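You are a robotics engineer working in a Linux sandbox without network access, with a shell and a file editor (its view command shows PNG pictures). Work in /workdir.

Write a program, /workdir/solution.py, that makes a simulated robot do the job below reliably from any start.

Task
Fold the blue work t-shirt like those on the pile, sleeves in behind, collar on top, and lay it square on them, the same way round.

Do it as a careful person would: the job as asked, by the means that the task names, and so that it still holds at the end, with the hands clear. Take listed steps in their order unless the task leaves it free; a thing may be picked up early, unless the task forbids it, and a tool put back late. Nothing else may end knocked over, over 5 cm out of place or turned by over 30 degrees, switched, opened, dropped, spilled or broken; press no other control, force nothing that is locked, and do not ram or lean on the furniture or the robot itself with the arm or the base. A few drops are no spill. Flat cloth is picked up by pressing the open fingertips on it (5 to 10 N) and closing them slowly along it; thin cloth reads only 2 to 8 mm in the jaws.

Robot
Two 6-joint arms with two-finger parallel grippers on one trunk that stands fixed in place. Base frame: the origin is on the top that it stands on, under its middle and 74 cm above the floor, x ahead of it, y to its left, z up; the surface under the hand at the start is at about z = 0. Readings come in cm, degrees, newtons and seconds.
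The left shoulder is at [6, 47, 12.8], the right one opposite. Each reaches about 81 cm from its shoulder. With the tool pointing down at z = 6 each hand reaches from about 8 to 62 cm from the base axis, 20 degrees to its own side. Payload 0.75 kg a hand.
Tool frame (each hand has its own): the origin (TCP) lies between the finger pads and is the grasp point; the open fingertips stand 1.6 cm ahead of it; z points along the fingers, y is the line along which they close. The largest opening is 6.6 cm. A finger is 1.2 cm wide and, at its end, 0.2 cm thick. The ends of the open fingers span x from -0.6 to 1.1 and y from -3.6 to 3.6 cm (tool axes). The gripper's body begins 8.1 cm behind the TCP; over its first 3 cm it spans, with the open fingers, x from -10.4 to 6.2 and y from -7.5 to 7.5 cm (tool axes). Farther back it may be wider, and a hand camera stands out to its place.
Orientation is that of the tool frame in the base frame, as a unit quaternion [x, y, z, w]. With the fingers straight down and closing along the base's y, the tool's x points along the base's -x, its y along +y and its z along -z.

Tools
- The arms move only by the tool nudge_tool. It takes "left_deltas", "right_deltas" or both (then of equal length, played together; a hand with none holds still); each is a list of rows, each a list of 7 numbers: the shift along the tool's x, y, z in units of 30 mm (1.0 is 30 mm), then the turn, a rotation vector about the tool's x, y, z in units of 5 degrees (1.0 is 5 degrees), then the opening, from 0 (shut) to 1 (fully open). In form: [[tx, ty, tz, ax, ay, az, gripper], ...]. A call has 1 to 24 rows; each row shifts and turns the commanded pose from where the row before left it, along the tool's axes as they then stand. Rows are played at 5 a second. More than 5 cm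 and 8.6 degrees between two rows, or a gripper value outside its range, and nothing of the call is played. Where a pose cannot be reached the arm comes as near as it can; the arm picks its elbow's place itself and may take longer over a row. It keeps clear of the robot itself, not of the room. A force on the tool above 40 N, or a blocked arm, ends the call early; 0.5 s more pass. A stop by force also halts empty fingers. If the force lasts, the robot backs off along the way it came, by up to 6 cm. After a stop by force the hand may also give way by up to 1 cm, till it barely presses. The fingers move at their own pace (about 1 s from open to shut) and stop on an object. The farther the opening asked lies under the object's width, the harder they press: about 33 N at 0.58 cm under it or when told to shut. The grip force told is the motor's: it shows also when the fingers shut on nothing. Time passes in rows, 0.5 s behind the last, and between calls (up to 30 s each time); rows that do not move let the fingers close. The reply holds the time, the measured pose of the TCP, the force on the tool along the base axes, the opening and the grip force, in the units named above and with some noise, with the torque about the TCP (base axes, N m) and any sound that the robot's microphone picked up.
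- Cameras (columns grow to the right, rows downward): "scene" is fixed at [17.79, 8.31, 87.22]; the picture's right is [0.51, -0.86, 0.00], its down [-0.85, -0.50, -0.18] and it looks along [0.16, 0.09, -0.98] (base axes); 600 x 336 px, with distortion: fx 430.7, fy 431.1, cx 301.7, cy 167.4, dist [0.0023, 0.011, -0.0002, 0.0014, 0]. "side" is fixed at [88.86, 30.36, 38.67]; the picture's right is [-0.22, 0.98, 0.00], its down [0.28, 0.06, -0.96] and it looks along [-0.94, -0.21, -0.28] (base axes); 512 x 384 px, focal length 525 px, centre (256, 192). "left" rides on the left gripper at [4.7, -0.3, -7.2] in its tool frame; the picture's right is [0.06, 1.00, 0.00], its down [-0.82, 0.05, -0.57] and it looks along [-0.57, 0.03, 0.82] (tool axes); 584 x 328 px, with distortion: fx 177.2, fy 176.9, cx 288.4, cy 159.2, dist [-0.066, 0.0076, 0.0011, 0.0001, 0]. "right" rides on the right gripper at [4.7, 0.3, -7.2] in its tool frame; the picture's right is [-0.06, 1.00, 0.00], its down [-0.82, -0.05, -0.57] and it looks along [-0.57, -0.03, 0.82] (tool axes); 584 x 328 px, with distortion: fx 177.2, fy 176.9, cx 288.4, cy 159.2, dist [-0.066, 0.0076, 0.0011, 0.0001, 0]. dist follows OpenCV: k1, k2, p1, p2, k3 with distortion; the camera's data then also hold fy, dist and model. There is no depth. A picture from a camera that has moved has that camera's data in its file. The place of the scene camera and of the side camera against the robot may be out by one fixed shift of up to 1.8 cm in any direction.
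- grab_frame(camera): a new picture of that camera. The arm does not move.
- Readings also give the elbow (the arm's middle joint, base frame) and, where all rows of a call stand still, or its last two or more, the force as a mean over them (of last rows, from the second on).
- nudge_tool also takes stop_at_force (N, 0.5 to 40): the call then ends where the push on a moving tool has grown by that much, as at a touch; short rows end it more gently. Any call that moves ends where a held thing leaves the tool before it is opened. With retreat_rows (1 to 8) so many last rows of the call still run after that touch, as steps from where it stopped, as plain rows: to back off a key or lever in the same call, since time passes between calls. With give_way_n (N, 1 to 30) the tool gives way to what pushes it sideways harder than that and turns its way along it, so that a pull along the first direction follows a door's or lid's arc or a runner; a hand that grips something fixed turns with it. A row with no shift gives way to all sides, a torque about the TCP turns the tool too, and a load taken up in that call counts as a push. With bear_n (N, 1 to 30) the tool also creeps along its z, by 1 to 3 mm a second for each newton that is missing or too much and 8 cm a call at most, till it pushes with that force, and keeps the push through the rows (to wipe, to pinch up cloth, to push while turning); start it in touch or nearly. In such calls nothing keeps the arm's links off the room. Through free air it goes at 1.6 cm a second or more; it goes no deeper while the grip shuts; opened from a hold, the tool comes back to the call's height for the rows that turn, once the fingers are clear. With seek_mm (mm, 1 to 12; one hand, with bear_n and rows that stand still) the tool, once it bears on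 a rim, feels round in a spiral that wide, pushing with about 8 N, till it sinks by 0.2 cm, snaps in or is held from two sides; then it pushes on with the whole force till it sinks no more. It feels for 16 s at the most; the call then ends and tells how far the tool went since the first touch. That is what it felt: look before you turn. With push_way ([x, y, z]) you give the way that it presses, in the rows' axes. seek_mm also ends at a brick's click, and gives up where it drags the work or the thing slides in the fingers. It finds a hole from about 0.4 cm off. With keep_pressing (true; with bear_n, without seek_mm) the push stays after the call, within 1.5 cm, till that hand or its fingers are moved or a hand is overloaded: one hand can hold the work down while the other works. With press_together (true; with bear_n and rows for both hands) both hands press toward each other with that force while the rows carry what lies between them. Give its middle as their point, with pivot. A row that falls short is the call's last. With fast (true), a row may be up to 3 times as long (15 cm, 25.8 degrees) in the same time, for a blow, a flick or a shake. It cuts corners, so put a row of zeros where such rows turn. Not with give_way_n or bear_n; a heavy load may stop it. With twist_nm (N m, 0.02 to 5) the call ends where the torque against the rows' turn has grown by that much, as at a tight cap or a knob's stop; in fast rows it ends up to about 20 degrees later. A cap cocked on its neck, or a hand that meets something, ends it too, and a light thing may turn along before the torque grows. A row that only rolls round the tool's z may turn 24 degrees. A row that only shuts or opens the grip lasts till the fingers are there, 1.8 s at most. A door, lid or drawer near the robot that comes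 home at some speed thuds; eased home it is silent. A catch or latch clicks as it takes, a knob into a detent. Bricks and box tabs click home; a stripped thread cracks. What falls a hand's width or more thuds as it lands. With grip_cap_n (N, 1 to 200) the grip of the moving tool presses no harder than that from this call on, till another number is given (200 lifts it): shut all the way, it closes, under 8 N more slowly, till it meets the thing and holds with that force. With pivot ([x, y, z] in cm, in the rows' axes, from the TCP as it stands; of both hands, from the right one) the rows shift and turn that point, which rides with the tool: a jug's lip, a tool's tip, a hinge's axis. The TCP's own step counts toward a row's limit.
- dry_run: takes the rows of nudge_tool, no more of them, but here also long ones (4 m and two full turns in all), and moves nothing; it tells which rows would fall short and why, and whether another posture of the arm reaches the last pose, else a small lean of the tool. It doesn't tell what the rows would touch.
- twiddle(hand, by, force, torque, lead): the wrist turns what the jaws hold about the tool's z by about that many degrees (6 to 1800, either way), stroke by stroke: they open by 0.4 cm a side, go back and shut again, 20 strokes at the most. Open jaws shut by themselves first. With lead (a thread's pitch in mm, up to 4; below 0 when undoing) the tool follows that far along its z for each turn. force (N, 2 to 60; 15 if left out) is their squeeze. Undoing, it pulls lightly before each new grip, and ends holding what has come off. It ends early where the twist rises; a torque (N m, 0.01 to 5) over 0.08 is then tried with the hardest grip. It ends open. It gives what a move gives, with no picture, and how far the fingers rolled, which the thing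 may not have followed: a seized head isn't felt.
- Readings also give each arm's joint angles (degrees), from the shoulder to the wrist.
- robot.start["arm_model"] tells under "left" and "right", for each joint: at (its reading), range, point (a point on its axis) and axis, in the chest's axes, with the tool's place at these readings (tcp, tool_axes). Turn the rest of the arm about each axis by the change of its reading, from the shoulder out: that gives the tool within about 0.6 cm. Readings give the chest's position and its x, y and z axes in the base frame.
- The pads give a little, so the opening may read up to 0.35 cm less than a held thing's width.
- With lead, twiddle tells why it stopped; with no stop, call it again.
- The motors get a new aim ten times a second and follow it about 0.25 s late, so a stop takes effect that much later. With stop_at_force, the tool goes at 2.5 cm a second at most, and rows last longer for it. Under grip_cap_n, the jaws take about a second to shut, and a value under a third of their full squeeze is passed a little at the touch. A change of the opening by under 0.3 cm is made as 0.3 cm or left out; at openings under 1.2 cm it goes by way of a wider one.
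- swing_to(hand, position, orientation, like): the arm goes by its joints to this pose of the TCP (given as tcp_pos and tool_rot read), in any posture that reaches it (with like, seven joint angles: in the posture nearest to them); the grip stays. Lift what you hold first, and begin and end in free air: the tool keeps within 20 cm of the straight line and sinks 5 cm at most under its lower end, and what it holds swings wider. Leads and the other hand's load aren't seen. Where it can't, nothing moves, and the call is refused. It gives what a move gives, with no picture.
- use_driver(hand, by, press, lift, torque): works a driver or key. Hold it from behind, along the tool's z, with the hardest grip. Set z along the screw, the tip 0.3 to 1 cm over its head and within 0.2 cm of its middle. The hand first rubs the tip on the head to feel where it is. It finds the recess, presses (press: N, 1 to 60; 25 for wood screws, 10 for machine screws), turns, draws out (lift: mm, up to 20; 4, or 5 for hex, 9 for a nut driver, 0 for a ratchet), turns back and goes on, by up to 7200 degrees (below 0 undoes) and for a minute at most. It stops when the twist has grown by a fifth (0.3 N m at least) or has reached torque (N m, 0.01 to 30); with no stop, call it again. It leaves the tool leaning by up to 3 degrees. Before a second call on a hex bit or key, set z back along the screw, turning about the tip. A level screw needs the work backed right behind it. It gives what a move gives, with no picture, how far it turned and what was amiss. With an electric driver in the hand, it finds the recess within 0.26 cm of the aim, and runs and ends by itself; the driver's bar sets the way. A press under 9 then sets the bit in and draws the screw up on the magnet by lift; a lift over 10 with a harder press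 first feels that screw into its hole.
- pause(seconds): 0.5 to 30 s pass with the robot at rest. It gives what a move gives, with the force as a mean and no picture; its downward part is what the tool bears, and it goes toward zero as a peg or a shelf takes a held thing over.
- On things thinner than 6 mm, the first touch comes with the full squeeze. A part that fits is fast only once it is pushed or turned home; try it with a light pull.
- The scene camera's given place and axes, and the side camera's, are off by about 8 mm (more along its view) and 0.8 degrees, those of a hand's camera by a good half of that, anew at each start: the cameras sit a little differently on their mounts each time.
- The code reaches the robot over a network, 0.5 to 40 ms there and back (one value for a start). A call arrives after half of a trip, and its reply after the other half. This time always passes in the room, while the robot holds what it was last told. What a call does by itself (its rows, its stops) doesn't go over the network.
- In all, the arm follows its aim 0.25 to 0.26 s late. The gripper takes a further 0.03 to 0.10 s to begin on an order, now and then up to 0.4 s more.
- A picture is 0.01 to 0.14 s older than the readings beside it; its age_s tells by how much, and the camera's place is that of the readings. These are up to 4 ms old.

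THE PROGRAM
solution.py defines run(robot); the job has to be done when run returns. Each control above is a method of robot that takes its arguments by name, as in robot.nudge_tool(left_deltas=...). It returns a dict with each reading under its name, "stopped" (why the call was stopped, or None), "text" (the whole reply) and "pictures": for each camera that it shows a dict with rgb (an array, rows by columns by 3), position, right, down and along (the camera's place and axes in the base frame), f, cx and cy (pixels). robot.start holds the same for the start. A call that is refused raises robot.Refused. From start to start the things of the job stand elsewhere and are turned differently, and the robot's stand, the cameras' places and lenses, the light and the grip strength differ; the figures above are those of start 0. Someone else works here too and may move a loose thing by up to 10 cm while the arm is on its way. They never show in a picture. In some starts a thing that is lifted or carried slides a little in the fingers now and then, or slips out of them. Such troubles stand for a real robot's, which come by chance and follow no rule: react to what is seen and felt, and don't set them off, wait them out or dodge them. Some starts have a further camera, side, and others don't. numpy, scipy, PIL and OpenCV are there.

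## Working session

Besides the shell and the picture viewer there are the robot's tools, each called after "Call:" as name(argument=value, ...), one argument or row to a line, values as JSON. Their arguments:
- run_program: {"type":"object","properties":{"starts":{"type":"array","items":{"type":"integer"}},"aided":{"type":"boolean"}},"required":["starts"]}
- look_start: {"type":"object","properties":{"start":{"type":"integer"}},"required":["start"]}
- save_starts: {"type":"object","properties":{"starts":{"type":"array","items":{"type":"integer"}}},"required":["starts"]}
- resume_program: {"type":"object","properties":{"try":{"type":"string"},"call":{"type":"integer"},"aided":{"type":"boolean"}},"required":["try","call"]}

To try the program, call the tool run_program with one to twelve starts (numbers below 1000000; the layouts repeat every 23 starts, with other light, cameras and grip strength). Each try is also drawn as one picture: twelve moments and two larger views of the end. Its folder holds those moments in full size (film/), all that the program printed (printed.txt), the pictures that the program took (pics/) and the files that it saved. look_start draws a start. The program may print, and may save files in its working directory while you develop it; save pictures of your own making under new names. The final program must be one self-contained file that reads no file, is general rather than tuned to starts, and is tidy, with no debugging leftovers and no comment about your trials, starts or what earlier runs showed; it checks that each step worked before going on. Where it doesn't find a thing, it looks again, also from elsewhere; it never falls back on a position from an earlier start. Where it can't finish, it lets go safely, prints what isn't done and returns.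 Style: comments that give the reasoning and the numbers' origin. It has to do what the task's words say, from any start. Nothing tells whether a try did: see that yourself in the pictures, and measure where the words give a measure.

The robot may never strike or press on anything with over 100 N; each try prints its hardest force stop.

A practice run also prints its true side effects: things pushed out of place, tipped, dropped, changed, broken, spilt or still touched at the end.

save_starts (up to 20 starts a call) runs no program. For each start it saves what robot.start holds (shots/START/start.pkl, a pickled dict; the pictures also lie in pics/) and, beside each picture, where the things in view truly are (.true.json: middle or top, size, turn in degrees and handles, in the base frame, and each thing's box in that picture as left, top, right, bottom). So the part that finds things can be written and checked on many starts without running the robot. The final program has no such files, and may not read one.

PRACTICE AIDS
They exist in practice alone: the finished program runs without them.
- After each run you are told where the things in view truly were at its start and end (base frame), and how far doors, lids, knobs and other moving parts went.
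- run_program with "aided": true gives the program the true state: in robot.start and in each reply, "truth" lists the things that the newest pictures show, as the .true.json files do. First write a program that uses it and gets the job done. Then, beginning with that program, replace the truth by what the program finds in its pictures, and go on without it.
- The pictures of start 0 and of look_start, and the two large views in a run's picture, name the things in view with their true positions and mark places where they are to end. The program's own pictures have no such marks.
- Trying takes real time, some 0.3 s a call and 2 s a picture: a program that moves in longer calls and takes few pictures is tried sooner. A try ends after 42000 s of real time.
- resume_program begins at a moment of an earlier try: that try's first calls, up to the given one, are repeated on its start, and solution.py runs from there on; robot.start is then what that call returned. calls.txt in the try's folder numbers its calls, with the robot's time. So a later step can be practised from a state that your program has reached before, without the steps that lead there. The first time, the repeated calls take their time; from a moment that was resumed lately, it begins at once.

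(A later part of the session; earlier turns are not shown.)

```bash
cd /workdir && cat src/arms.py src/shove.py src/dbg.py
```

```text
from sight import *
import time  # DBG
from dbg import *  # DBG

P, N = 'P', 'N'
BOTH = (P, N)
SIGN = {P: 1, N: -1}
SHOULDER = {h: np.array([6., 47. * SIGN[h], 12.8]) for h in BOTH}
UPPER, FORE, HAND = 30.58, 30.0, 19.97
DOWN = Rot.from_quat([0, 1, 0, 0])
OUT = 'outward'
MIRROR = np.array([1, -1, 1, -1, 1, 1, -1])
TILTS = np.arange(-30., 135., .5)

class Stopped(Exception):
    """A step has not gone as planned."""

def azimuth(hand, p):
    return angle(np.asarray(p[:2]) - SHOULDER[hand][:2])

def radius(hand, p):
    return np.linalg.norm(np.asarray(p)[..., :2] - SHOULDER[hand][:2], axis=-1)

def leant(lean):
    """The turn that swings fingers from straight down toward lean (degrees along x and y)."""
    return Rot.from_rotvec(np.asarray(lean, float) @ [[0, -1, 0], [1, 0, 0]], degrees=True)

def posture(hand, q, ease):
    """The orientation of pose q, tilted outward as far as the reach needs; None if nothing reaches."""
    out = heading(azimuth(hand, q))
    turns = leant(TILTS[:, None] * out) * (leant(q[5:]) * Rot.from_euler('z', q[3], degrees=True) * DOWN)
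    fingers = turns.apply([0, 0, 1])
    wrist = q[:3] - HAND * fingers - SHOULDER[hand]
    r, d = np.linalg.norm(wrist[:, :2], axis=1), np.linalg.norm(wrist, axis=1)
    c = np.clip(d, 5, UPPER + FORE - 1e-6)
    upper = np.arctan2(r, wrist[:, 2]) - np.arccos((UPPER**2 + c * c - FORE**2) / (2 * UPPER * c))
    fore = upper + np.pi - np.arccos((UPPER**2 + FORE**2 - c * c) / (2 * UPPER * FORE))
    ahead = (unit(wrist[:, :2]) * fingers[:, :2]).sum(1)
    aside = np.abs((unit(wrist[:, :2]) * fingers[:, 1::-1]) @ [1, -1])
    under = ahead * np.cos(fore) - fingers[:, 2] * np.sin(fore) + .5 * aside
    bend = np.degrees(np.arccos(np.clip(ahead * np.sin(fore) + fingers[:, 2] * np.cos(fore), -1, 1)))
    ok = (d < 59.6) & (under > .2) & (bend < 120) & (np.degrees(upper) < 79) & (wrist[:, :2] @ out > 5)
    if not ok.any():
        return None
    cost = np.abs(TILTS) + 3 * np.maximum(d - ease, 0)**2 + .05 * np.maximum(35 - bend, 0)**2
    return turns[int(np.argmin(np.where(ok, cost, np.inf)))]

def can_pinch(hand, p):
    return 16 < radius(hand, p[:2]) < 69.5 and np.linalg.norm(p[:2]) > 9.4 and p[0] > 5

def stance(hand, p, along, wish=0., about=0.):
    """Twist, pitch and lean that put both fingertips level on p and close them as nearly along `along` as the reach allows."""
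    a = azimuth(hand, p)
    shy = 40 * SIGN[hand] * (np.linalg.norm(p[:2]) < 16)
    for off in (shy + wrap(along - a - 90 - shy, 180)) * np.linspace(1, 0, 10):
        for pitch in np.arange(wish, 33 if off else 60):
            lean = pitch * heading(a + off)
            if np.linalg.norm(p - HAND * leant(lean).apply([0, 0, -1]) - SHOULDER[hand]) < 58.6:
                return a + off + about, pitch, lean
    raise Stopped('a spot is out of reach')

class Arms:
    """pose = x, y, z, twist, grip, lean along x, lean along y, in the mirrored frame"""
    def __init__(s, robot):
        s.robot, s.side, s.last = robot, 1, robot.start
        s.name = {P: 'left', N: 'right'}
        s.pose, s.rot = {}, {}
        for h in BOTH:
            s.sync(h)
    def swap(s):
        s.side = -s.side
        s.name, s.rot = ({P: d[N], N: d[P]} for d in (s.name, s.rot))
        s.pose = {P: s.pose[N] * MIRROR, N: s.pose[P] * MIRROR}
    def mirror(s, p):
        return np.array(p, float) * [1, s.side, 1]
    def mirror_turn(s, turn):
        return Rot.from_quat(turn.as_quat() * [s.side, 1, s.side, 1])
    def at(s, h):
        return s.mirror(s.last[s.name[h] + '_tcp_pos'])
    def opening(s, h):
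        return s.last[s.name[h] + '_opening']
    def holds(s, h):
        return s.pose[h][4] == 0 and s.opening(h) > .08
    def check(s, hands):
        if not all(s.holds(h) for h in hands):
            raise Stopped('the shirt has slipped out')
    def sync(s, h):
        s.rot[h] = Rot.from_quat(s.last[s.name[h] + '_tool_rot'])
        x, y, z, w = (s.mirror_turn(s.rot[h]) * DOWN.inv()).as_quat()
        a = azimuth(h, s.at(h))
        twist = a + wrap(2 * np.degrees(np.arctan2(z, w)) - a)
        s.pose[h] = np.r_[s.at(h), twist, min(1., s.opening(h) / 6.6) if s.opening(h) > 1.6 else 0., 0., 0.]
    def reachable(s, h, q, ease):
        q = q.copy()
        q[3] = np.clip(q[3], azimuth(h, q) - 160, azimuth(h, q) + 160)
        for _ in range(120):
            turn = posture(h, q, ease)
            if turn is not None:
                return q, s.mirror_turn(turn)
            d = q[:3] - SHOULDER[h]
            q[:3] += -.3 * unit(d) if np.linalg.norm(d) > 62 else .3 * unit(d * [1, 1, 0])
        raise Stopped('a pose is out of reach')
    def go(s, *ways, step=9., ease=56.):
        hands = [h for h in BOTH if any(h in w for w in ways)]
        cur = {h: s.pose[h].copy() for h in hands}
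        rows, poses, fast = {h: [] for h in hands}, [], False
        pos, rot = {h: s.pose[h][:3].copy() for h in hands}, {h: s.rot[h] for h in hands}
        for w in ways:
            goal = {h: cur[h].copy() for h in hands}
            for h in hands:
                for i, v in enumerate(w.get(h, ())):
                    if v is not None:
                        goal[h][i] = azimuth(h, goal[h]) if v is OUT else v
            n = w.get('rows') or int(np.ceil(max(1, *[np.linalg.norm(goal[h][:3] - cur[h][:3]) / w.get('step', step) for h in hands])))
            for k in range(1, n + 1):
                aim = {h: s.reachable(h, cur[h] + (goal[h] - cur[h]) * k / n, w.get('ease', ease)) for h in hands}
                if k == n: [log('   clipped', h, rr(goal[h][:3]), rr(aim[h][0][:3])) for h in hands if np.linalg.norm(aim[h][0][:3] - goal[h][:3]) > .5]  # DBG
                turn = {h: (rot[h].inv() * aim[h][1]).as_rotvec() for h in hands}
                parts = int(np.ceil(max(1, *[max(np.degrees(np.linalg.norm(turn[h])) / 22, np.linalg.norm(aim[h][0][:3] - pos[h]) / 14) for h in hands])))
                shift = {h: (aim[h][0][:3] - pos[h]) / parts for h in hands}
                for _ in range(parts):
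                    for h in hands:
                        rv = turn[h] / parts
                        rows[h].append([float(v) for v in (*rot[h].inv().apply(s.mirror(shift[h])) / 3, *np.degrees(rv) / 5, np.clip(aim[h][0][4], 0, 1))])
                        fast |= bool(np.linalg.norm(shift[h]) > 4.95 or np.degrees(np.linalg.norm(rv)) > 8.5)
                        pos[h], rot[h] = pos[h] + shift[h], rot[h] * Rot.from_rotvec(rv)
                    poses.append({h: (np.r_[pos[h], aim[h][0][3:]], rot[h]) for h in hands})
            cur = goal
        for i in range(0, len(poses), 24):
            try:
                s.last = s.robot.nudge_tool(**{s.name[h] + '_deltas': rows[h][i:i + 24] for h in hands}, fast=fast)
            except s.robot.Refused as refusal:
                raise Stopped(str(refusal))
            for h, (q, turn) in poses[min(i + 24, len(poses)) - 1].items():
                s.pose[h], s.rot[h] = q, turn
            log_move(s, hands, len(poses))  # DBG
            if s.last['stopped'] or 'out of reach' in s.last['text']:
                for h in hands:
                    s.sync(h)
                raise Stopped(s.last['stopped'] or 'a row fell short')
    def pinch(s, spots, gap=.9, z=0., above=10., least=.08):
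        """spots: hand -> (x, y, closing direction)"""
        for deeper in (0, .2, .35):
            def at(share, up=0.):
                way = {}
                for h, (x, y, *how) in spots.items():
                    twist, pitch, lean = stance(h, np.array([x, y, z + 1]), *how)
                    press = min(.8, radius(h, [x, y]) / 50) + deeper
                    way[h] = [x, y, z + up + heading(pitch) @ [1.8, .7] - press, twist, gap * share, *lean]
                return way
            def shut(*shares):
                return [{**at(share), 'rows': 1} for share in shares]
            try:
                s.go(at(1, 2.5 if deeper else above), at(1, 2.5), {**at(1), 'rows': 2}, *shut(*np.linspace(1, 0, 2 + round(5 * gap)), 0, 0), ease=58.8)
            except Stopped as why:
                if 'left the tool' not in str(why):
                    raise
                s.go(*shut(0, 0, 0), ease=58.8)
            spots = {h: place for h, place in spots.items() if s.opening(h) <= (least if deeper < .3 else .08)}
            if not spots:
                return
            s.release(spots, up=2)
        raise Stopped('the pinch is empty')
    def release(s, hands, gap=.45, up=12):
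        """Open, and draw back along the fingers."""
        fingers = {h: s.mirror(s.rot[h].apply([0, 0, 1])) for h in hands}
        def back(by, rise=0.):
            return {h: [*(s.pose[h][:3] - by * fingers[h] + [0, 0, rise]), None, gap] for h in hands}
        s.go({**back(.1), 'rows': 1}, {**back(.5), 'rows': 3}, back(min(up, 4)), *[back(4, up - 4)] * int(up > 4), step=4.5, ease=58.8)
from arms import *
from scipy.spatial import cKDTree

GYRATION = 178.
FACES = np.array([14.2, 18.4, 14.2, 18.4])
SHOVES = np.array([[(face, offset, skew, length) for length in range(0, 43, 2)]
                   for face, most in enumerate((11, 9, 11, 2)) for offset in (-11, -9, -5, -2, 0, 2, 5, 9, 11) if abs(offset) <= most
                   for skew in (-18, -9, 0, 9, 18)], float)
RIM = np.array([(14.5 * a, 19 * b) for a in np.linspace(-1, 1, 6) for b in np.linspace(-1, 1, 7) if max(abs(a), abs(b)) == 1])

def shoved(pose, shove, share=1.):
    """The pile's pose after this share of a shove, the point that is touched, and the inward direction there."""
    face, offset, skew, length = np.moveaxis(shove, -1, 0)
    depth = FACES[face.astype(int)]
    turn = np.degrees(-(depth * np.sin(np.radians(skew)) + offset * np.cos(np.radians(skew))) / GYRATION * length * share)
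    inward = pose[2] + 90 * face
    middle = pose[:2] + (length * share * np.sinc(turn / 360))[..., None] * heading(inward + skew + turn / 2)
    touch = middle - depth[..., None] * heading(inward + turn) + offset[..., None] * heading(inward + turn + 90)
    return np.concatenate([middle, (pose[2] + turn)[..., None]], -1), touch, inward + turn

def misfit(pose, goal, slack):
    return np.abs(wrap(pose - goal) / slack).max(-1)

class Route:
    """What it costs, in shoves, to take the pile from anywhere to one goal."""
    def __init__(s, goal, slack, table, from_cloth, lean):
        s.goal, s.slack, s.lean, s.edges = goal, slack, lean, np.nan_to_num(table, nan=99)
        mast, plates = np.linalg.norm(GRID, axis=-1), np.min([radius(h, GRID) for h in BOTH], 0)
        s.pile_room = np.min([from_cloth - 1, mast - 7.5, plates - 12.5], 0).astype(np.float32)
        s.hand_room = np.min([from_cloth - 4.5, mast - 11, plates - 19], 0).astype(np.float32)
        s.limit = np.minimum(s.edges - [13, 9, 14, 14], [50, 99, max(57, goal[1] + 3), 99])
        s.tightest = min(0, sample(s.pile_room, placed(goal, RIM)).min() - 1)
        last = s.moves(goal, -1)[0]
        last[:, 3] *= 1.3
        before = np.concatenate([s.moves(node[:3], -1)[0] + [0, 0, 0, node[3]] for node in s.thinned(last, [3, 3, 12])] + [last])
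        s.tree = cKDTree(s.scaled(np.r_[[[*goal, 1]], last, s.thinned(before, [1, 1, 4])]))

    @staticmethod
    def thinned(nodes, cell_size):
        nodes = nodes[np.argsort(nodes[:, 3])]
        return nodes[np.unique(np.round(nodes[:, :3] / cell_size) @ [1e6, 1e3, 1], return_index=True)[1]]

    def scaled(s, nodes):
        return np.c_[wrap(nodes[:, :3] - s.goal) / [1, 1, 4], nodes[:, 3]]

    def moves(s, pose, sense, lenient=0.):
        """The shoves that start (sense 1) or end (-1) at this pose: their other ends and costs, the shoves, and the hands that can do them."""
        def room(image, p):
            q = cell(p).astype(np.float32)[..., ::-1]
            return cv2.remap(image, q.reshape(len(q), -1, 2).copy(), None, cv2.INTER_NEAREST).reshape(q.shape[:-1])
        now, touch, inward = shoved(pose, SHOVES, sense)
        into, across = heading(inward), heading(now[..., 2])[..., None, :]
        clear = room(s.pile_room, now[..., None, :2] + RIM[:, :1] * across + RIM[:, 1:] * across[..., ::-1] * [-1, 1]).min(-1)
        hand = touch - 3 * into
        wrist = touch - (1 + HAND * np.sin(np.radians(s.lean))) * into
        free = (clear > min(s.tightest, clear[0, 0] - .5) - lenient) & (room(s.hand_room, hand) > -lenient / 2) & (room(s.hand_room, wrist) > -1.5)
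        free &= (now[..., :2] @ SIDES.T < np.maximum(s.limit, SIDES @ pose[:2] + 1) + lenient).all(-1)
        free &= (touch @ SIDES.T + 3.3 * np.abs(into[..., ::-1] @ SIDES.T) < s.edges - .5).all(-1)
        able = []
        for h in BOTH:
            outward = (unit(wrist - SHOULDER[h][:2]) * into).sum(-1).clip(0, 1)
            able.append(free & (radius(h, wrist) < 57 + 6 * outward + lenient / 2) & ((hand[..., 0] > 12) | (hand[..., 1] * SIGN[h] > 0)))
        able = np.logical_and.accumulate(able, -1)
        ok = able.any(0) & (SHOVES[..., 3] > 0)
        _, _, skew, length = SHOVES[ok].T
        return np.c_[now[ok], 1 + .008 * length + .0006 * np.abs(skew) * (length + 10)], SHOVES[ok], able[:, ok].T

    def next_shove(s, pose, barred=()):
        """The best shove from here and the hand for it; None if none helps."""
        def to_go(ends):
            near = misfit(ends[:, :3], s.goal, s.slack)
            return np.minimum(s.tree.query(s.scaled(ends * [1, 1, 1, 0]), p=1)[0], np.where(near < .9, 2.5 * near**2, np.inf))
        best = np.inf, None
        for lenient in (0, 2):
            ends, shoves, able = s.moves(pose, 1, lenient)
            if len(ends):
                costs = ends[:, 3] + to_go(ends) + .5 * lenient + 9 * np.isin(shoves[:, 0], barred)
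                k = costs.argmin()
                if costs[k] < best[0]:
                    touch = shoved(pose, shoves[k], .5)[1]
                    best = costs[k], (shoves[k], min((h for h, ok in zip(BOTH, able[k]) if ok), key=lambda h: radius(h, touch)))
        return best[1]
import time, os, pickle, numpy as np, cv2
import sight as S
LOG=open('log.txt','a',buffering=1); T0=time.time()
try: ST=int(os.getcwd().split('start')[-1].split('_')[0])
except ValueError: ST=0
LOOKS=[]
def log(*a): LOG.write(' '.join(map(str,a))+'\n')
def rr(v,n=1): return np.round(np.array(v,float),n).tolist()
def log_move(s,hands,n):
    L=s.last
    log(f"t={L['time']} w={time.time()-T0:.0f} n={n}", *[f"{h}{rr(s.pose[h][[0,1,2,3]])} t{np.degrees(np.arccos(np.clip(-s.rot[h].apply([0,0,1])[2],-1,1))):.0f} e{rr(s.at(h)-s.pose[h][:3])} F{rr(s.mirror(L[s.name[h]+'_contact_force']),0)} o{s.opening(h)}" for h in hands])
    ex=[l for l in L['text'].split('\n') if l.strip() and (not l.startswith(('left','right','time','chest','stops so')) or 'reach' in l)]
    if ex: log('    >>',ex)
def remember(job,replies):
    tr={}
    for r in replies:
        for t in r.get('truth',[]):
            if t['name'].startswith('blue'): tr['tee']=t
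            elif t['name'].startswith('folded'): tr['slab%d'%min(2,t['centre'][2]//2)]=t
    LOOKS.append(dict(cams=[list(r['pictures'])[0] for r in replies],side=job.arms.side,truth=tr,table=job.table,pile=job.pile,pose={h:q.copy() for h,q in job.arms.pose.items()},tag=None))
    pickle.dump(LOOKS,open('looks.pkl','wb'))
    if 'tee' in tr: t=tr['tee']; log('  # truth',{k:t[k] for k in ('centre','own_corners','neck','lies_open','top_z','corners') if k in t})
    if len(replies)>1: log('  # slabs',job.arms.side,[tr[k]['centre']+[tr[k].get('yaw')] for k in sorted(tr) if k!='tee'])
def draw(plan,lines=(),dots=(),truth=None,side=1):
    im=np.clip(plan.rgb*300,0,255).astype(np.uint8)[:,:,::-1].copy(); im=cv2.resize(im,None,fx=2,fy=2,interpolation=cv2.INTER_CUBIC)
    C=lambda p:(S.cell(np.array(p,float))[...,::-1]*2+.5).round().astype(np.int32)
    for x in range(0,70,10):
        for y in range(-80,81,10): cv2.circle(im,tuple(C([x,y]).tolist()),3 if x*y==0 else 1,(90,90,90),-1)
    for l,c in zip(lines,[(0,0,255),(0,200,0),(0,160,255),(255,0,255)]*3): cv2.polylines(im,[C(l)],False,c,1,cv2.LINE_AA)
    for d in dots: cv2.circle(im,tuple(C(d).tolist()),4,(0,255,255),-1)
    if truth and 'tee' in truth:
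        for k in truth['tee']['own_corners']+[truth['tee']['neck']]: cv2.circle(im,tuple(C([k[0],k[1]*side]).tolist()),3,(255,0,255),-1)
    return im[::-1,::-1]
def note(tag,plan,lines=(),dots=(),**kw):
    L=LOOKS[-1]; L['tag']=tag; pickle.dump(LOOKS,open('looks.pkl','wb'))
    log('  #',len(LOOKS)-1,tag,{k:rr(v,2) for k,v in kw.items()},'area',round(plan.area),'dots',rr(dots))
    cv2.imwrite(f'v{len(LOOKS)-1:02d}_{tag}.jpg',draw(plan,lines,dots,L['truth'],L['side']))
def snap(job,tag,cams=('scene','side')):
    rs=[]
    for c in cams:
        try: rs.append(job.robot.grab_frame(camera=c))
        except job.robot.Refused: pass
    remember(job,rs); LOOKS[-1]['tag']=tag; pickle.dump(LOOKS,open('looks.pkl','wb')); log('  #',len(LOOKS)-1,tag)
def robot_time(job): return job.arms.last['time']
```

```bash
cd /workdir && cat src/vision.py src/sight.py; cat tools/st.py tools/vs.py tools/ed.py; ls tools
```

```text
import cv2, numpy as np
from scipy.optimize import least_squares
from scipy.spatial.transform import Rotation as Rot
from scipy import ndimage

UNSEEN, TABLE, CLOTH, BEYOND = 0, 1, 2, 3
PLATES = np.array([[6., 47.], [6., -47.]])
PLATE_HALF = 10.2
PX = 4.
MAP_X, MAP_Y = (-26., 82.), (-100., 100.)
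GRID = np.stack(np.meshgrid(np.arange(*MAP_X, 1 / PX), np.arange(*MAP_Y, 1 / PX), indexing='ij'), -1)

def unit(v):
    v = np.asarray(v, float)
    return v / np.maximum(np.linalg.norm(v, axis=-1, keepdims=True), 1e-9)
def heading(deg):
    return np.stack([np.cos(np.radians(deg)), np.sin(np.radians(deg))], -1)
def angle(v):
    return float(np.degrees(np.arctan2(v[1], v[0])))
def cell(p):
    return (np.asarray(p, float)[..., :2] - [MAP_X[0], MAP_Y[0]]) * PX
def sample(image, p, order=0):
    return ndimage.map_coordinates(image, np.moveaxis(cell(p), -1, 0), order=order, mode='constant')

class View:
    def __init__(s, picture, side):
        s.flip = np.array([1., side, 1.])
        s.pos = np.array(picture['position'], float) * s.flip
        s.axes = np.array([picture[k] for k in ('right', 'down', 'along')], float) * s.flip
        s.focal = np.array([picture['f'], picture.get('fy', picture['f'])])
        s.centre = np.array([picture['cx'], picture['cy']])
        s.dist = np.array(picture.get('dist', np.zeros(5)), float)
        rgb = cv2.GaussianBlur(np.asarray(picture['rgb'], np.float32), (0, 0), .7) + 3
        patch = s.read(rgb, GRID[cell([5, 0]).astype(int)[0]:cell([48, 0]).astype(int)[0]:4, 220:580:4], 0).reshape(-1, 3)
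        patch = patch[patch.min(1) > 0]
        light = patch.sum(1)
        white = np.median(patch[light >= .8 * np.percentile(light, 95)], 0)
        s.rgb = rgb / white
        smooth = cv2.GaussianBlur(s.rgb, (0, 0), .8)
        blue, green = np.log(smooth[..., 2] / smooth[..., 0]), np.log(smooth[..., 1] / smooth[..., 0])
        light = s.rgb.mean(2)
        s.label = np.full(light.shape, UNSEEN, np.uint8)
        s.label[(blue < -.17) & (light > .15)] = BEYOND
        s.label[blue > .22] = CLOTH
        s.label[(blue > .22) & (green > .5)] = BEYOND
        s.label[(light > .64) & (np.abs(blue) < .17)] = TABLE
        s.edges = {k: s.outline(k) for k in (TABLE, CLOTH)}
    def mirror(s):
        s.pos, s.axes = s.pos * [1, -1, 1], s.axes * [1, -1, 1]
    def pixel(s, p, z):
        q = (np.concatenate([p[..., :2], np.full_like(p[..., :1], z)], -1) - s.pos) @ s.axes.T
        xy = q[..., :2] / np.maximum(q[..., 2:], 1e-3)
        r = (xy * xy).sum(-1, keepdims=True)
        px = xy * (1 + s.dist[0] * r + s.dist[1] * r * r) * s.focal + s.centre
        return np.where(r < 6, px, -99).astype(np.float32)
    def read(s, image, p, z, how=cv2.INTER_LINEAR):
        return cv2.remap(image, s.pixel(p, z), None, how)
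    def rays(s, px):
        K = np.array([[s.focal[0], 0, s.centre[0]], [0, s.focal[1], s.centre[1]], [0, 0, 1]])
        xy = cv2.undistortPoints(px.reshape(-1, 1, 2).astype(float), K, s.dist).reshape(-1, 2)
        return np.c_[xy, np.ones(len(xy))]
    def outline(s, kind):
        """Border of one kind: ray of each point, ray of a neighbour along the border and outside it, and what lies outside"""
        soft = cv2.GaussianBlur((s.label == kind).astype(np.float32), (0, 0), 1.2)
        gx, gy = cv2.Sobel(soft, cv2.CV_32F, 1, 0, scale=1 / 8), cv2.Sobel(soft, cv2.CV_32F, 0, 1, scale=1 / 8)
        inside = (soft > .5).astype(np.uint8)
        rim = inside > cv2.erode(inside, np.ones((3, 3), np.uint8))
        rim[:4], rim[-4:], rim[:, :4], rim[:, -4:] = 0, 0, 0, 0
        v, u = np.nonzero(rim & (np.hypot(gx, gy) > .15))
        if not len(v): v, u = np.array([5]), np.array([5])
        g = np.c_[gx[v, u], gy[v, u]]
        out = -unit(g)
        px = np.c_[u, v] + out * ((soft[v, u] - .5) / np.maximum(np.linalg.norm(g, axis=1), .1))[:, None]
        beyond = ndimage.map_coordinates(s.label, (px + 3.5 * out).T[::-1], order=0, mode='nearest')
        return s.rays(px), s.rays(px + out[:, ::-1] * [1, -1]), s.rays(px + out), beyond
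    def ground(s, rays, z, nudge=np.zeros(6)):
        d = rays @ s.axes @ Rot.from_rotvec(np.radians(nudge[:3])).as_matrix().T
        o = s.pos + nudge[3:]
        return o[:2] + d[:, :2] * ((o[2] - z) / np.maximum(-d[:, 2], .05))[:, None]
    def border(s, kind, z, nudge=np.zeros(6)):
        rays, along, out, beyond = s.edges[kind]
        p = s.ground(rays, z, nudge)
        t = unit(s.ground(along, z, nudge) - p)
        n = t[:, ::-1] * [1, -1]
        return p, n * np.sign(((s.ground(out, z, nudge) - p) * n).sum(1))[:, None], beyond
    def settle(s, nudge):
        s.axes, s.pos = s.axes @ Rot.from_rotvec(np.radians(nudge[:3])).as_matrix().T, s.pos + nudge[3:]

SIDES = np.array([[1., 0], [-1, 0], [0, 1], [0, -1]])
SIDE_FROM = (44., 0., 40., 40.)
OCTAGON = heading(np.array([-135., -90, -45, 0, 45, 90, 135]))

def mode(values, width):
    v = np.sort(values)
    count = np.searchsorted(v, v + width) - np.arange(len(v))
    i = count.argmax()
    return float(np.median(v[i:i + count[i]])), int(count[i])

def register(views, spreads, table=None):
    """Correct the views' poses by the base plates and the table's edges."""
    fixed = table is not None
    table = np.array(table, float) if fixed else np.full(4, np.nan)
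    x = np.zeros((len(views), 6))
    for gate in (6., 4., 2.5, 1.2, .7):
        found, seen = [], [[] for _ in SIDES]
        for i, v in enumerate(views):
            p, n, beyond = v.border(TABLE, .2, x[i])
            close = np.linalg.norm(p - v.pos[:2], axis=1) < 1.7 * v.pos[2]
            for centre in PLATES:
                for normal in OCTAGON:
                    d = p - centre
                    ok = close & (beyond == UNSEEN) & (n @ normal < -.95) & (np.abs(d @ [normal[1], -normal[0]]) < 3.2 + gate) & (np.abs(d @ normal - PLATE_HALF) < gate)
                    if ok.sum() >= 4:
                        middle, count = mode(d[ok] @ normal, 1.)
                        ok &= np.abs(d @ normal - middle) < .6
                        found.append((i, v.edges[TABLE][0][ok], normal, centre @ normal + PLATE_HALF, None, min(1, count / 15)))
            for k, normal in enumerate(SIDES):
                ok = close & (beyond == BEYOND) & (n @ normal > .96) & (p @ normal > SIDE_FROM[k])
                if fixed:
                    ok &= np.abs(p @ normal - table[k]) < 2 * gate
                if ok.sum() >= 25:
                    middle, count = mode(p[ok] @ normal, gate)
                    ok &= np.abs(p @ normal - middle) < gate
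                    if count >= 25:
                        found.append((i, v.edges[TABLE][0][ok], normal, None, k, 1.5))
                        seen[k].append(middle)
        if not fixed:
            table = np.array([np.median(m) if m else np.nan for m in seen])
        found = [(i, rays[::max(1, len(rays) // 25)], *rest) for i, rays, *rest in found]
        def residuals(z):
            nudges, sides = z[:-4].reshape(-1, 6), z[-4:]
            r = [((views[i].ground(rays, .2, nudges[i]) @ normal) - (at if k is None else sides[k])) * weight / .15 / np.sqrt(len(rays))
                 for i, rays, normal, at, k, weight in found]
            return np.concatenate(r + [(nudges / spreads).ravel(), (sides - np.nan_to_num(table)) * (20 if fixed else .01)])
        z = least_squares(residuals, np.r_[x.ravel(), np.nan_to_num(table)], loss='soft_l1', max_nfev=8).x
        x = z[:-4].reshape(-1, 6)
        if not fixed:
            table = np.where(np.isnan(table), np.nan, z[-4:])
    for v, nudge in zip(views, x):
        v.settle(nudge)
    for i, v in enumerate(views):
        v.nudge = x[i]
        v.marks = (sum(f[0] == i and f[4] is None for f in found), sum(f[0] == i and f[4] is not None for f in found))
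    return table
SCENE_SPREAD = np.array([.7, .7, .7, 1.2, 1.2, 1.6])
HAND_SPREAD = np.array([3., 3., 3., .6, .6, .6])
from vision import *

class Outline:
    """A closed pattern outline as points 1 cm apart with outward normals. Axes: across the shirt, and toward its collar."""
    def __init__(s, half):
        half = np.array(half, float) * [1, -1]
        s.corners = np.r_[half, half[::-1] * [-1, 1]]
        points, normals = [], []
        for a, b in zip(s.corners, np.roll(s.corners, -1, 0)):
            n = int(round(np.linalg.norm(b - a)))
            points += [a + (b - a) * (k + .5) / n for k in range(n)]
            normals += [unit(b - a)[::-1] * [-1, 1]] * n
        s.points, s.normals = np.array(points), np.array(normals)
        s.u, s.v = s.points[:, 0], -s.points[:, 1]

TOP = [(0, 1.8), (4, 1.4), (7.3, 0), (8.8, 1.6)]
LENGTH, HALF_BODY, HALF_FOLDED, FOLDED_LENGTH = 65., 23.5, 14., 35.4
SHIRT = Outline(TOP + [(20.3, 6), (36.5, 17), (28, 28.5), (23.7, 25.5), (HALF_BODY, LENGTH)])
PILE = Outline(np.array(TOP + [(HALF_FOLDED, 4.2), (13.2, FOLDED_LENGTH)]) - [0, FOLDED_LENGTH / 2])
PILE_TOP = 5.9

def turned(p, deg):
    c, s = heading(deg)
    return np.asarray(p, float) @ np.array([[c, s], [-s, c]])
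def placed(pose, p):
    return turned(p, pose[2]) + pose[:2]
def local(pose, p):
    return turned(np.asarray(p, float) - pose[:2], -pose[2])
def spot(pose, u, v):
    return placed(pose, [u, -v])
def wrap(deg, turn=360):
    return (deg + turn / 2) % turn - turn / 2
def mirrored(pose):
    return np.array([pose[0], -pose[1], wrap(180 - pose[2])])
def signed_distance(mask):
    inside, outside = (cv2.distanceTransform(m.astype(np.uint8), cv2.DIST_L2, 5) for m in (mask, ~mask))
    return cv2.GaussianBlur(np.where(mask, .5 - inside, outside - .5) / PX, (0, 0), 1.)
def filled(polygon):
    mask = np.zeros(GRID.shape[:2], np.uint8)
    cv2.fillPoly(mask, [np.round(cell(polygon)[:, ::-1] * 16).astype(np.int32)], 1, shift=4)
    return mask > 0
PILE_DISTANCE = signed_distance(filled(PILE.corners + [25, 0]))
def from_pile(pose, p):
    q = cell(local(pose, p) + [25, 0])
    return ndimage.map_coordinates(PILE_DISTANCE, np.moveaxis(q, -1, 0), order=1, mode='nearest')

class Plan:
    """The cloth at one height, seen from above and merged from all views."""
    def __init__(s, views, table, z=.4, pile=None, hanging=False):
        s.views = views
        vote, weight, free = (np.zeros(GRID.shape[:2], np.float32) for _ in range(3))
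        s.rgb, colour_weight = np.zeros((*GRID.shape[:2], 3), np.float32), vote + 1e-6
        for v in views:
            says = cv2.GaussianBlur(np.float32([0, -1, 1, -1])[v.label], (0, 0), .7)
            says = v.read(says, GRID, z)
            if pile is not None:
                rim = placed(pile, PILE.corners * 1.1)
                shadow = np.r_[rim, v.pos[:2] + (rim - v.pos[:2]) * v.pos[2] / (v.pos[2] - PILE_TOP - 1)]
                says[filled(cv2.convexHull(shadow.astype(np.float32))[:, 0])] = 0
            sharp = (v.focal[0] * v.pos[2] / (((GRID - v.pos[:2])**2).sum(-1) + v.pos[2]**2))**3
            vote, weight, free = vote + says * sharp, weight + np.abs(says) * sharp, np.minimum(free, says)
            s.rgb += v.read(v.rgb, GRID, z) * (np.abs(says) * sharp)[..., None]
            colour_weight += np.abs(says) * sharp
        s.rgb /= colour_weight[..., None]
        far, _, left, right = np.nan_to_num(table, nan=99) - .7
        x, y = GRID[..., 0], GRID[..., 1]
        top = (x < min(far, 70)) & (x > 1.5) & (y < left) & (y > -right) & (np.hypot(x, y) > 5)
        s.known = top & (weight > .3)
        cloth = s.known & (vote > 0)
        if hanging:
            cloth &= free > -.5
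        cloth = ndimage.binary_fill_holes(cv2.morphologyEx(cloth.astype(np.uint8), cv2.MORPH_OPEN, np.ones((3, 3), np.uint8)))
        parts, count = ndimage.label(cloth)
        sizes = np.bincount(parts.ravel(), minlength=2)[1:] / PX**2
        s.cloth = np.isin(parts, 1 + np.flatnonzero(sizes > max(15, .15 * sizes.max())))
        s.known |= s.cloth
        s.area = s.cloth.sum() / PX**2
        s.evidence = np.where(s.cloth, 1., np.where(s.known, -1., 0.)).astype(np.float32)
        nearest = ndimage.distance_transform_edt(~s.known, return_distances=False, return_indices=True)
        s.distance = signed_distance(s.cloth[tuple(nearest)]).clip(-99, 99)
        s.slope = np.gradient(cv2.GaussianBlur(s.distance, (0, 0), 2.), 1 / PX)
        s.trusted = cv2.erode(s.known.astype(np.uint8), np.ones((3, 3), np.uint8))

    def search(s, points, normals, turns, anchor=None, solid=None):
        """Pose at which cloth lies just inside the given outline points and none just outside."""
        step, reach = int(PX), int(np.linalg.norm(points, axis=1).max()) + 5
        coarse = cv2.GaussianBlur(s.evidence, (0, 0), 2.)[::step, ::step]
        best = -np.inf, None
        for turn in turns:
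            kernel = np.zeros((2 * reach + 1,) * 2, np.float32)
            for offset in (-3, -1.2, 1.2, 3):
                np.add.at(kernel, tuple(np.round(turned(points + offset * normals, turn) + reach).astype(int).T), -np.sign(offset) / 4 / len(points))
            if solid is not None:
                np.add.at(kernel, tuple(np.round(turned(solid, turn) + reach).astype(int).T), 1 / len(solid))
            score = cv2.filter2D(coarse, -1, kernel, borderType=cv2.BORDER_CONSTANT)
            if anchor is not None:
                point, at, slack = anchor
                score -= .1 * (np.linalg.norm(GRID[::step, ::step] + turned(point, turn) - at, axis=-1) / slack)**2
            i = np.unravel_index(score.argmax(), score.shape)
            if score[i] > best[0]:
                best = score[i], np.r_[GRID[::step, ::step][i], turn]
        return best[1]

    def fit(s, points, normals, pose, weights=1.):
        """Refine a pose; also gives the share of the points in view that lie within 1 cm of the cloth's edge."""
        pose, middle = np.array(pose, float), np.average(points, 0, np.ones(len(points)) * weights)
        for gate in (3, 3, 2, 2, 1.5, 1, 1, .7, .7, .7):
            p, n, pivot = placed(pose, points), turned(normals, pose[2]), placed(pose, middle)
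            miss, seen = sample(s.distance, p, 1), sample(s.trusted, p) * weights
            facing = (np.stack([sample(g, p, 1) for g in s.slope], -1) * n).sum(1) > .6
            w = seen * facing / (1 + (miss / gate)**2)**2
            arm = p - pivot
            J = np.c_[n, np.radians(arm[:, 0] * n[:, 1] - arm[:, 1] * n[:, 0])]
            move = np.linalg.solve(J.T @ (J * w[:, None]) + np.diag([.5, .5, .02]), -J.T @ (w * miss))
            pose[2] += move[2]
            pose[:2] = pivot + move[:2] - turned(middle, pose[2])
        return pose, float((seen * facing * (np.abs(miss) < 1)).sum() / max(seen.sum(), .6 * np.sum(np.ones(len(points)) * weights)))

    def fit_near(s, outline, pose, u, v, radius):
        return s.fit(outline.points, outline.normals, pose, np.exp(-(np.hypot(outline.u - u, outline.v - v) / radius)**4))

    def fit_part(s, part, pose):
        return s.fit(SHIRT.points[part], SHIRT.normals[part], pose)

    def traces(s, pose, part):
        """Share of a part of the pattern that lies within 1 cm of an edge in view."""
        p = placed(pose, SHIRT.points[part])
        return float((sample(s.trusted, p) * (np.abs(sample(s.distance, p, 1)) < 1)).mean())

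    def rim(s, start, direction):
        """Where the cloth ends, going from start in this direction (degrees): the median of three rays 1 cm apart."""
        steps = np.arange(0, 60, .1)
        rays = start + np.arange(-1, 2)[:, None, None] * heading(direction + 90) + steps[:, None] * heading(direction)
        outside = sample(s.distance, rays, 1) >= 0
        outside[:, -1] = True
        return start + np.median(steps[outside.argmax(1)]) * heading(direction)

    def ink(s, within):
        """Places of the white and of the yellow lettering."""
        red, blue = s.rgb[..., 0], s.rgb[..., 2]
        inked = within & (red > 1.6 * np.median(red[within]))
        yellow = inked & (red > 1.15 * blue)
        return GRID[inked & (blue > 1.25 * np.median(blue[within]))], GRID[yellow]

def find_pile(views, table, guess=None, top=PILE_TOP):
    plan = Plan(views, table, top)
    solid = np.mgrid[-12:12.1:2, -14:16.1:2].reshape(2, -1).T * [1, -1]
    if guess is None:
        pose = plan.search(PILE.points, PILE.normals, range(0, 360, 6), solid=solid)
        white, yellow = plan.ink(plan.cloth & (from_pile(pose, GRID) < -4))
        if len(white) and len(yellow) and local(pose, white.mean(0))[1] < local(pose, yellow.mean(0))[1]:
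            pose[2] += 180
    else:
        pose = plan.search(PILE.points, PILE.normals, guess[2] + np.arange(-48, 49, 6), (np.zeros(2), guess[:2], 10), solid)
    for gate in (4, 2, 1.2):
        rims, weights = [], []
        for v in views:
            rays, _, _, beyond = v.edges[TABLE]
            p = np.stack([v.ground(rays, z) for z in np.linspace(.6, top - .4, 4)])
            ok = (np.abs(from_pile(pose, p).min(0)) < gate) & (beyond == CLOTH)
            rims.append(p[:, ok])
            weights.append(np.full(ok.sum(), v.focal[0] / np.linalg.norm(v.pos - [*pose[:2], 0]) / 5))
        rims, weights = np.concatenate(rims, 1), np.concatenate(weights)
        if len(weights) < 40:
            return None
        pose = least_squares(lambda q: from_pile(q, rims).min(0) * weights, pose, loss='cauchy', f_scale=.4, diff_step=1e-3, x_scale=[1, 1, 4]).x
    pose[2] = wrap(pose[2])
    inside = sample(plan.evidence, placed(pose, solid))
    return pose if (inside > 0).mean() > .25 and (inside < 0).mean() < .1 else None
# st.py run starts: one line of events per start
import sys,re
for st in sys.argv[2:]:
    out=[];t=0
    for l in open(f'/workdir/runs/{sys.argv[1]}_start{st}/log.txt'):
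        m=re.match(r't=([\d.]+)',l)
        if m: t=float(m[1]); continue
        if m:=re.search(r'# span ([\d.]+)',l): out.append('s'+m[1].split('.')[0])
        elif m:=re.search(r"# \d+ lobe\d.*'share': ([\d.]+)",l): out.append('L'+m[1])
        elif m:=re.search(r"# \d+ laid.*'shares': (\[[^]]*\]), 'ink': (\[[^]]*\]), 'near': (\[[^]]*\])",l): out.append(f'LAID@{t:.0f}'+''.join(m.groups()).replace(' ',''))
        elif m:=re.search(r"# \d+ (\w+)",l):
            if m[1] not in('hang','above','reverse','down','end'): out.append(m[1]+(f'@{t:.0f}' if m[1] in('heap','doubled','done') else ''))
        elif l.startswith('STOPPED'): out.append('!['+re.sub(r'stopped in row \d+ ','',l[8:].strip())[:42]+']')
        elif '# shove' in l: out.append('p')
    print(st,' '.join(out),f'END@{t:.0f}\n')
# vs.py run pattern ncols scale x0 x1 y0 y1 starts... : sheet of the program's plan drawings
import sys,glob,cv2,os; sys.path.insert(0,'/workdir/tools')
from vw import sheet
run,pat,n,sc=sys.argv[1],sys.argv[2],int(sys.argv[3]),float(sys.argv[4]); x0,x1,y0,y1=map(float,sys.argv[5:9]); ims=[]
for a in sys.argv[9:]:
    st,_,ix=a.partition(':')
    fs=sorted(f for p in pat.split(',') for f in glob.glob(f'/workdir/runs/{run}_start{st}/v*_{p}.jpg'))
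    if ix: fs=[fs[int(i)] for i in ix.split(',') if -len(fs)<=int(i)<len(fs)]
    for f in fs:
        im=cv2.imread(f)[int((82-x1)*8):int((82-x0)*8),int((100-y1)*8):int((100-y0)*8)]
        im=cv2.resize(im,None,fx=sc/8,fy=sc/8,interpolation=cv2.INTER_AREA); cv2.putText(im,st+' '+os.path.basename(f)[1:-4],(3,14),0,.5,(0,0,255),1); ims.append(im)
print(len(ims)); sheet(ims,n,'/workdir/out/a.png')
class Ed:
    def __init__(s,p): s.p=p; s.s=open(p).read()
    def rep(s,a,b):
        assert s.s.count(a)==1,(s.s.count(a),a); s.s=s.s.replace(a,b)
    def between(s,a,b,new):
        i=s.s.index(a); j=s.s.index(b,i); s.s=s.s[:i]+new+s.s[j:]
    def save(s): open(s.p,'w').write(s.s)
ed.py
ev.py
fitpush.py
geo.py
heaps.py
lay.py
lg.py
lk.py
lobes.py
m1.py
m2.py
m3.py
mock.py
mock2.py
mock3.py
ov.py
ov2.py
ov3.py
ps.py
pst.py
rp.py
sh.py
sm.py
st.py
t_back.py
t_ink.py
t_lobe.py
t_pile.py
t_r.py
t_reg.py
t_tip.py
tsh.py
vs.py
vw.py
```

```bash
cd /workdir && python3 tools/st.py 022 0 1 2 3 5 7 8 9 10 12 14 16; ls runs | tail -20; ls runs/022_start0
```

```text
0 heap@4 tail s74 L2.0 L0.0 s54 LAID@72[1.0,1.0][0.04,-17.84][-19.1,-19.8] tuck doubled@98 p p p doubled@132 ready done@160 p p p done@193 END@193

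1 p heap@18 tail s69 L0.0 L0.0 sleeve ![the free sleeve is not to be seen] tail s69 L0.0 L0.0 sleeve ![the free sleeve is not to be seen] tail s69 L0.0 L0.0 sleeve ![the free sleeve is not to be seen] tail s74 L1.85 L0.0 sleeve tail s73 L0.0 L0.0 sleeve ![the free sleeve is not to be seen] END@197

2 p p ![push (right hand): the force on the tool p] p p heap@45 tail s74 L1.91 L0.0 sleeve tail s73 L0.0 L0.0 sleeve tail s76 L1.87 L0.0 s63 tail s75 L1.92 L0.0 s63 ![dev cap] END@211

3 p p heap@28 tail s74 L1.59 L0.0 s55 LAID@86[0.9,0.99][-2.58,-17.85][-20.8,-22.6] tuck doubled@110 p p doubled@129 ready done@154 p p p p p done@201 END@201

5 p p heap@26 tail s73 L0.0 L0.0 sleeve tail s75 L1.96 L0.0 sleeve tail s74 L0.0 L0.0 sleeve ![the free sleeve is not to be seen] tail s72 L0.0 L0.0 sleeve ![the free sleeve is not to be seen] tail s74 L0.0 L0.0 sleeve ![the free sleeve is not to be seen] END@208

7 p p ![push (left hand): the force on the tool pa] p heap@30 tail s74 L1.72 L0.0 sleeve tail s74 L1.72 L0.0 s59 LAID@143[0.95,0.83][1.38,-20.19][-16.7,-22.8] LAID@143[0.71,0.85][][-15.4,-16.8] heap@143 tail s69 L0.0 L1.72 s60 LAID@204[0.98,1.0][-1.43,-17.91][-22.0,-21.3] tuck doubled@224 p p p p doubled@265 ready done@293 p p p ![push (left hand): the force on the tool pa] p p done@339 END@339

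8 p p heap@27 tail s74 L1.85 L0.0 sleeve tail s69 L1.62 L0.0 s64 tail s70 L1.75 L0.0 s55 LAID@166[0.91,1.0][0.04,-17.68][-18.6,-21.0] tuck doubled@187 p p p p doubled@227 ready done@256 p p done@277 END@277

9 p heap@16 tail s74 L0.0 L0.0 sleeve tail s75 L1.8 L0.0 s63 tail s75 L0.0 L0.0 sleeve tail s76 L1.67 L0.0 sleeve tail s75 L1.71 L0.0 s59 LAID@243[1.0,0.94][-1.3,-15.87][-19.5,-20.1] tuck doubled@266 p p p p doubled@306 ready done@340 p p p p done@377 END@377

10 p heap@17 tail s74 L0.0 L0.0 sleeve tail tail s64 tail s75 L1.9 L0.0 sleeve tail s75 L1.83 L0.0 s59 LAID@185[0.98,1.0][0.5,-17.79][-20.3,-21.8] tuck doubled@204 p p p p doubled@243 ready done@272 p p done@293 END@293

12 p p heap@28 tail s74 L1.91 L0.0 s55 LAID@92[0.95,0.89][2.72,-17.33][-19.6,-22.0] tuck doubled@116 p p p doubled@145 ready done@174 p p p ![push (right hand): the force on the tool p] p done@211 END@211

14 p p p p heap@42 tail s74 L0.0 L0.0 sleeve tail s69 L0.0 L0.0 sleeve tail s75 L1.95 L0.0 s62 tail s75 L1.87 L0.0 s62 ![dev cap] END@205

16 heap@4 tail s74 L0.0 L0.0 sleeve ![the free sleeve is not to be seen] tail s75 L1.82 L0.0 s63 tail s75 L0.0 L0.0 sleeve tail s76 L1.91 L0.0 sleeve ![dev cap] END@200

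021_start2
021_start21
021_start3
021_start4
021_start5
021_start7
021_start8
021_start9
022_start0
022_start1
022_start10
022_start12
022_start14
022_start16
022_start2
022_start3
022_start5
022_start7
022_start8
022_start9
calls.txt
film.png
log.txt
looks.pkl
printed.txt
solution.py
v01_heap.jpg
v02_tail.jpg
v03_lobe1.jpg
v03_lobe2.jpg
v04_laid.jpg
v04_tuck.jpg
v06_doubled.jpg
v09_doubled.jpg
v09_ready.jpg
v13_done.jpg
v18_done.jpg
```

```bash
cd /workdir && for s in 0 3 7 8 9 10 12; do echo == $s; grep -E "# truth|# slabs| doubled | ready | done " runs/022_start$s/log.txt | cut -c1-700 | grep -B2 -E " done | ready " | tail -9 | cut -c1-600; done | head -60
```

```text
== 0
  # 9 ready {'pose': [45.7, -3.11, -28.47], 'pile': [36.34, 25.69, 2.7], 'neck': [34.76, 43.24, 3.7], 'printed': [34.58, 43.21, 3.95]} area 2461 dots [[28.0, -6.0], [15.3, -29.3]]
--
  # truth {'centre': [36.9, 18.4, 7.3], 'own_corners': [[45.0, 7.4, 7.2], [34.1, 19.2, 7.6], [28.9, 23.0, 6.0], [35.0, 28.9, 6.6]], 'neck': [35.7, 40.8, 6.1], 'lies_open': 0.31, 'top_z': 11.2, 'corners': [[20.5, 38.7, 6.3], [23.8, 4.0, 7.9], [50.3, 2.1, 5.9], [46.8, 40.9, 7.6]]}
  # slabs 1 [[36.2, 25.2, 4.9, 3.0]]
  # 13 done {'pile': [36.34, 25.69, 2.7], 'neck': [1.42, 0.22, -2.7]} area 1009 dots []
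--
  # truth {'centre': [41.0, 62.0, 7.3], 'own_corners': [[50.3, 71.9, 7.0], [40.7, 59.0, 7.5], [37.9, 53.2, 6.0], [31.1, 58.1, 6.5]], 'neck': [19.2, 56.5, 6.1], 'lies_open': 0.32, 'top_z': 11.1, 'corners': [[17.0, 67.3, 7.5], [24.2, 42.0, 6.3], [57.6, 51.0, 7.2], [54.8, 77.9, 5.9]]}
  # slabs 1 [[34.0, 59.8, 0.9, 102.0], [33.6, 59.5, 2.9, 105.0], [34.7, 59.7, 4.9, 104.0]]
  # 18 done {'pile': [34.3, 59.23, 102.74], 'neck': [-17.3, 15.46, 96.0]} area 829 dots []
== 3
  # 10 ready {'pose': [41.34, -3.93, -27.94], 'pile': [37.36, 25.06, -3.71], 'neck': [38.23, 42.67, -2.5], 'printed': [38.17, 42.65, -2.2]} area 2407 dots [[23.6, -7.0], [12.8, -27.4]]
--
  # truth {'centre': [36.5, -23.1, 7.4], 'own_corners': [[34.8, -35.9, 6.2], [30.4, -34.8, 6.4], [24.7, -30.2, 6.9], [35.8, -26.1, 6.0]], 'neck': [37.8, -42.6, 6.1], 'lies_open': 0.29, 'top_z': 10.5, 'corners': [[47.7, -6.9, 7.6], [24.6, -6.8, 7.4], [23.9, -37.9, 5.9], [48.3, -41.7, 7.5]]}
  # slabs -1 [[38.6, -26.4, 2.9, -173.0], [37.7, -25.2, 4.9, -178.0]]
  # 14 done {'pile': [37.36, 25.06, -3.71], 'neck': [-1.81, -0.23, 1.22]} area 1152 dots []
--
  # truth {'centre': [30.0, -22.3, 7.3], 'own_corners': [[42.2, -26.5, 6.1], [40.3, -30.6, 6.5], [34.6, -35.3, 6.9], [32.8, -23.6, 6.0]], 'neck': [49.3, -24.9, 6.1], 'lies_open': 0.29, 'top_z': 10.5, 'corners': [[50.0, -13.4, 7.3], [16.3, -8.2, 7.3], [12.1, -30.8, 8.3], [42.1, -37.6, 5.9]]}
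  # slabs -1 []
  # 21 done {'pile': [31.83, 21.71, -79.65], 'neck': [11.62, -16.05, -77.11]} area 993 dots []
== 7
  # 19 ready {'pose': [41.06, -2.38, -24.73], 'pile': [38.05, 24.13, 3.2], 'neck': [37.14, 41.61, 3.69], 'printed': [37.15, 41.56, 3.81]} area 2506 dots [[23.6, -6.4], [13.4, -28.5]]
--
  # truth {'centre': [37.9, 20.7, 7.3], 'own_corners': [[27.2, 33.5, 6.8], [37.2, 27.4, 6.7], [32.6, 22.6, 6.0], [38.0, 27.9, 6.8]], 'neck': [37.4, 39.7, 6.1], 'lies_open': 0.28, 'top_z': 11.8, 'corners': [[22.7, 36.4, 5.7], [25.9, 4.8, 7.8], [53.1, 7.2, 10.7], [49.4, 40.6, 6.5]]}
  # slabs 1 [[38.9, 24.2, 4.9, 4.0]]
  # 23 done {'pile': [38.05, 24.13, 3.2], 'neck': [0.41, 0.79, -1.76]} area 969 dots []
--
  # truth {'centre': [40.2, 33.7, 7.2], 'own_corners': [[29.5, 21.0, 6.8], [33.8, 31.7, 6.7], [39.4, 28.1, 6.0], [33.2, 32.4, 6.8]], 'neck': [21.8, 29.7, 6.1], 'lies_open': 0.28, 'top_z': 11.6, 'corners': [[18.6, 41.2, 6.4], [26.9, 15.8, 5.7], [58.7, 25.4, 7.2], [50.8, 51.3, 10.3]]}
  # slabs 1 [[35.1, 33.4, 0.9, 104.0], [34.7, 33.1, 2.9, 104.0], [36.6, 33.8, 4.9, 105.0]]
  # 30 done {'pile': [35.0, 32.48, 106.84], 'neck': [-19.65, -7.99, 99.78]} area 1100 dots []
== 8
  # 17 ready {'pose': [39.78, -2.28, -24.15], 'pile': [37.01, 24.79, -1.82], 'neck': [37.8, 42.23, -2.43], 'printed': [37.85, 42.16, -2.58]} area 2445 dots [[22.3, -6.5], [13.3, -26.6]]
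--
  # truth {'centre': [35.9, 20.7, 7.5], 'own_corners': [[29.6, 34.6, 7.1], [34.8, 28.8, 7.8], [32.0, 21.7, 6.0], [36.7, 26.5, 7.1]], 'neck': [38.6, 40.1, 6.1], 'lies_open': 0.27, 'top_z': 12.4, 'corners': [[22.6, 7.6, 9.6], [47.9, 6.5, 9.2], [49.4, 37.9, 7.8], [22.7, 38.8, 6.8]]}
  # slabs 1 [[36.8, 26.2, 2.9, 0.0], [37.3, 24.6, 4.9, -3.0]]
  # 21 done {'pile': [37.01, 24.79, -1.82], 'neck': [2.21, -1.23, -7.06]} area 991 dots []
--
  # truth {'centre': [33.0, 13.4, 7.5], 'own_corners': [[18.0, 10.1, 7.0], [24.8, 14.0, 7.8], [31.2, 9.8, 6.0], [27.4, 15.3, 7.1]], 'neck': [14.5, 20.0, 6.1], 'lies_open': 0.27, 'top_z': 12.2, 'corners': [[12.6, 4.2, 6.7], [43.1, -2.2, 9.6], [49.5, 22.3, 9.0], [18.8, 30.1, 7.8]]}
  # slabs 1 []
  # 25 done {'pile': [28.75, 14.78, 76.05], 'neck': [-23.0, -21.92, 72.4]} area 1001 dots []
== 9
  # 22 ready {'pose': [39.83, -1.29, -25.15], 'pile': [36.83, 24.47, 0.4], 'neck': [37.29, 42.64, -0.66], 'printed': [37.43, 42.75, -0.93]} area 2470 dots [[22.3, -5.2], [12.1, -27.0]]
--
  # truth {'centre': [37.9, 18.3, 7.4], 'own_corners': [[42.1, 9.9, 8.1], [37.9, 14.5, 6.3], [31.8, 23.8, 6.0], [37.2, 25.4, 6.5]], 'neck': [37.2, 40.3, 6.1], 'lies_open': 0.31, 'top_z': 11.7, 'corners': [[24.5, 39.7, 6.8], [23.8, 5.8, 7.2], [51.1, 1.3, 6.6], [49.4, 41.4, 6.9]]}
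  # slabs 1 [[36.5, 26.4, 2.9, 4.0], [37.3, 25.0, 4.9, 0.0]]
  # 26 done {'pile': [36.83, 24.47, 0.4], 'neck': [-2.37, 1.97, 9.05]} area 1100 dots []
--
  # truth {'centre': [35.4, 18.8, 7.3], 'own_corners': [[44.7, 19.9, 8.0], [38.8, 17.4, 6.3], [28.1, 14.9, 6.0], [28.5, 20.6, 6.5]], 'neck': [14.3, 25.7, 6.1], 'lies_open': 0.31, 'top_z': 11.6, 'corners': [[10.7, 13.5, 6.8], [42.5, 1.5, 7.0], [55.9, 25.2, 6.1], [17.4, 37.5, 6.7]]}
  # slabs 1 []
  # 32 done {'pile': [31.25, 20.38, 64.21], 'neck': [-26.05, -15.22, 72.97]} area 1121 dots []
== 10
  # 19 ready {'pose': [42.11, -2.38, -27.92], 'pile': [37.79, 24.17, 3.85], 'neck': [36.73, 41.38, 3.68], 'printed': [36.76, 41.26, 3.64]} area 2499 dots [[24.4, -5.4], [13.4, -26.2]]
--
  # truth {'centre': [38.8, 16.9, 7.8], 'own_corners': [[44.3, 16.7, 7.9], [34.6, 10.3, 6.1], [33.2, 21.2, 6.0], [37.4, 22.5, 7.4]], 'neck': [36.5, 38.8, 6.0], 'lies_open': 0.29, 'top_z': 13.2, 'corners': [[28.8, 41.0, 6.4], [25.1, 3.8, 6.4], [51.9, 2.6, 8.9], [49.3, 38.0, 6.0]]}
  # slabs 1 [[38.6, 24.2, 4.9, 2.0]]
  # 23 done {'pile': [37.79, 24.17, 3.85], 'neck': [-1.55, 0.06, 2.94]} area 1110 dots []
--
  # truth {'centre': [41.8, 27.9, 7.7], 'own_corners': [[43.0, 33.3, 8.0], [47.3, 22.4, 6.1], [36.4, 23.1, 6.0], [35.9, 27.6, 7.4]], 'neck': [19.7, 29.8, 6.0], 'lies_open': 0.3, 'top_z': 12.8, 'corners': [[18.7, 19.2, 6.5], [53.6, 12.9, 6.8], [58.5, 37.7, 8.4], [22.2, 41.7, 6.5]]}
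  # slabs 1 [[33.8, 29.6, 0.9, 81.0], [33.3, 29.1, 2.9, 83.0], [34.5, 29.0, 4.9, 81.0]]
  # 27 done {'pile': [33.47, 28.11, 80.09], 'neck': [-20.3, -9.65, 79.44]} area 1161 dots []
```

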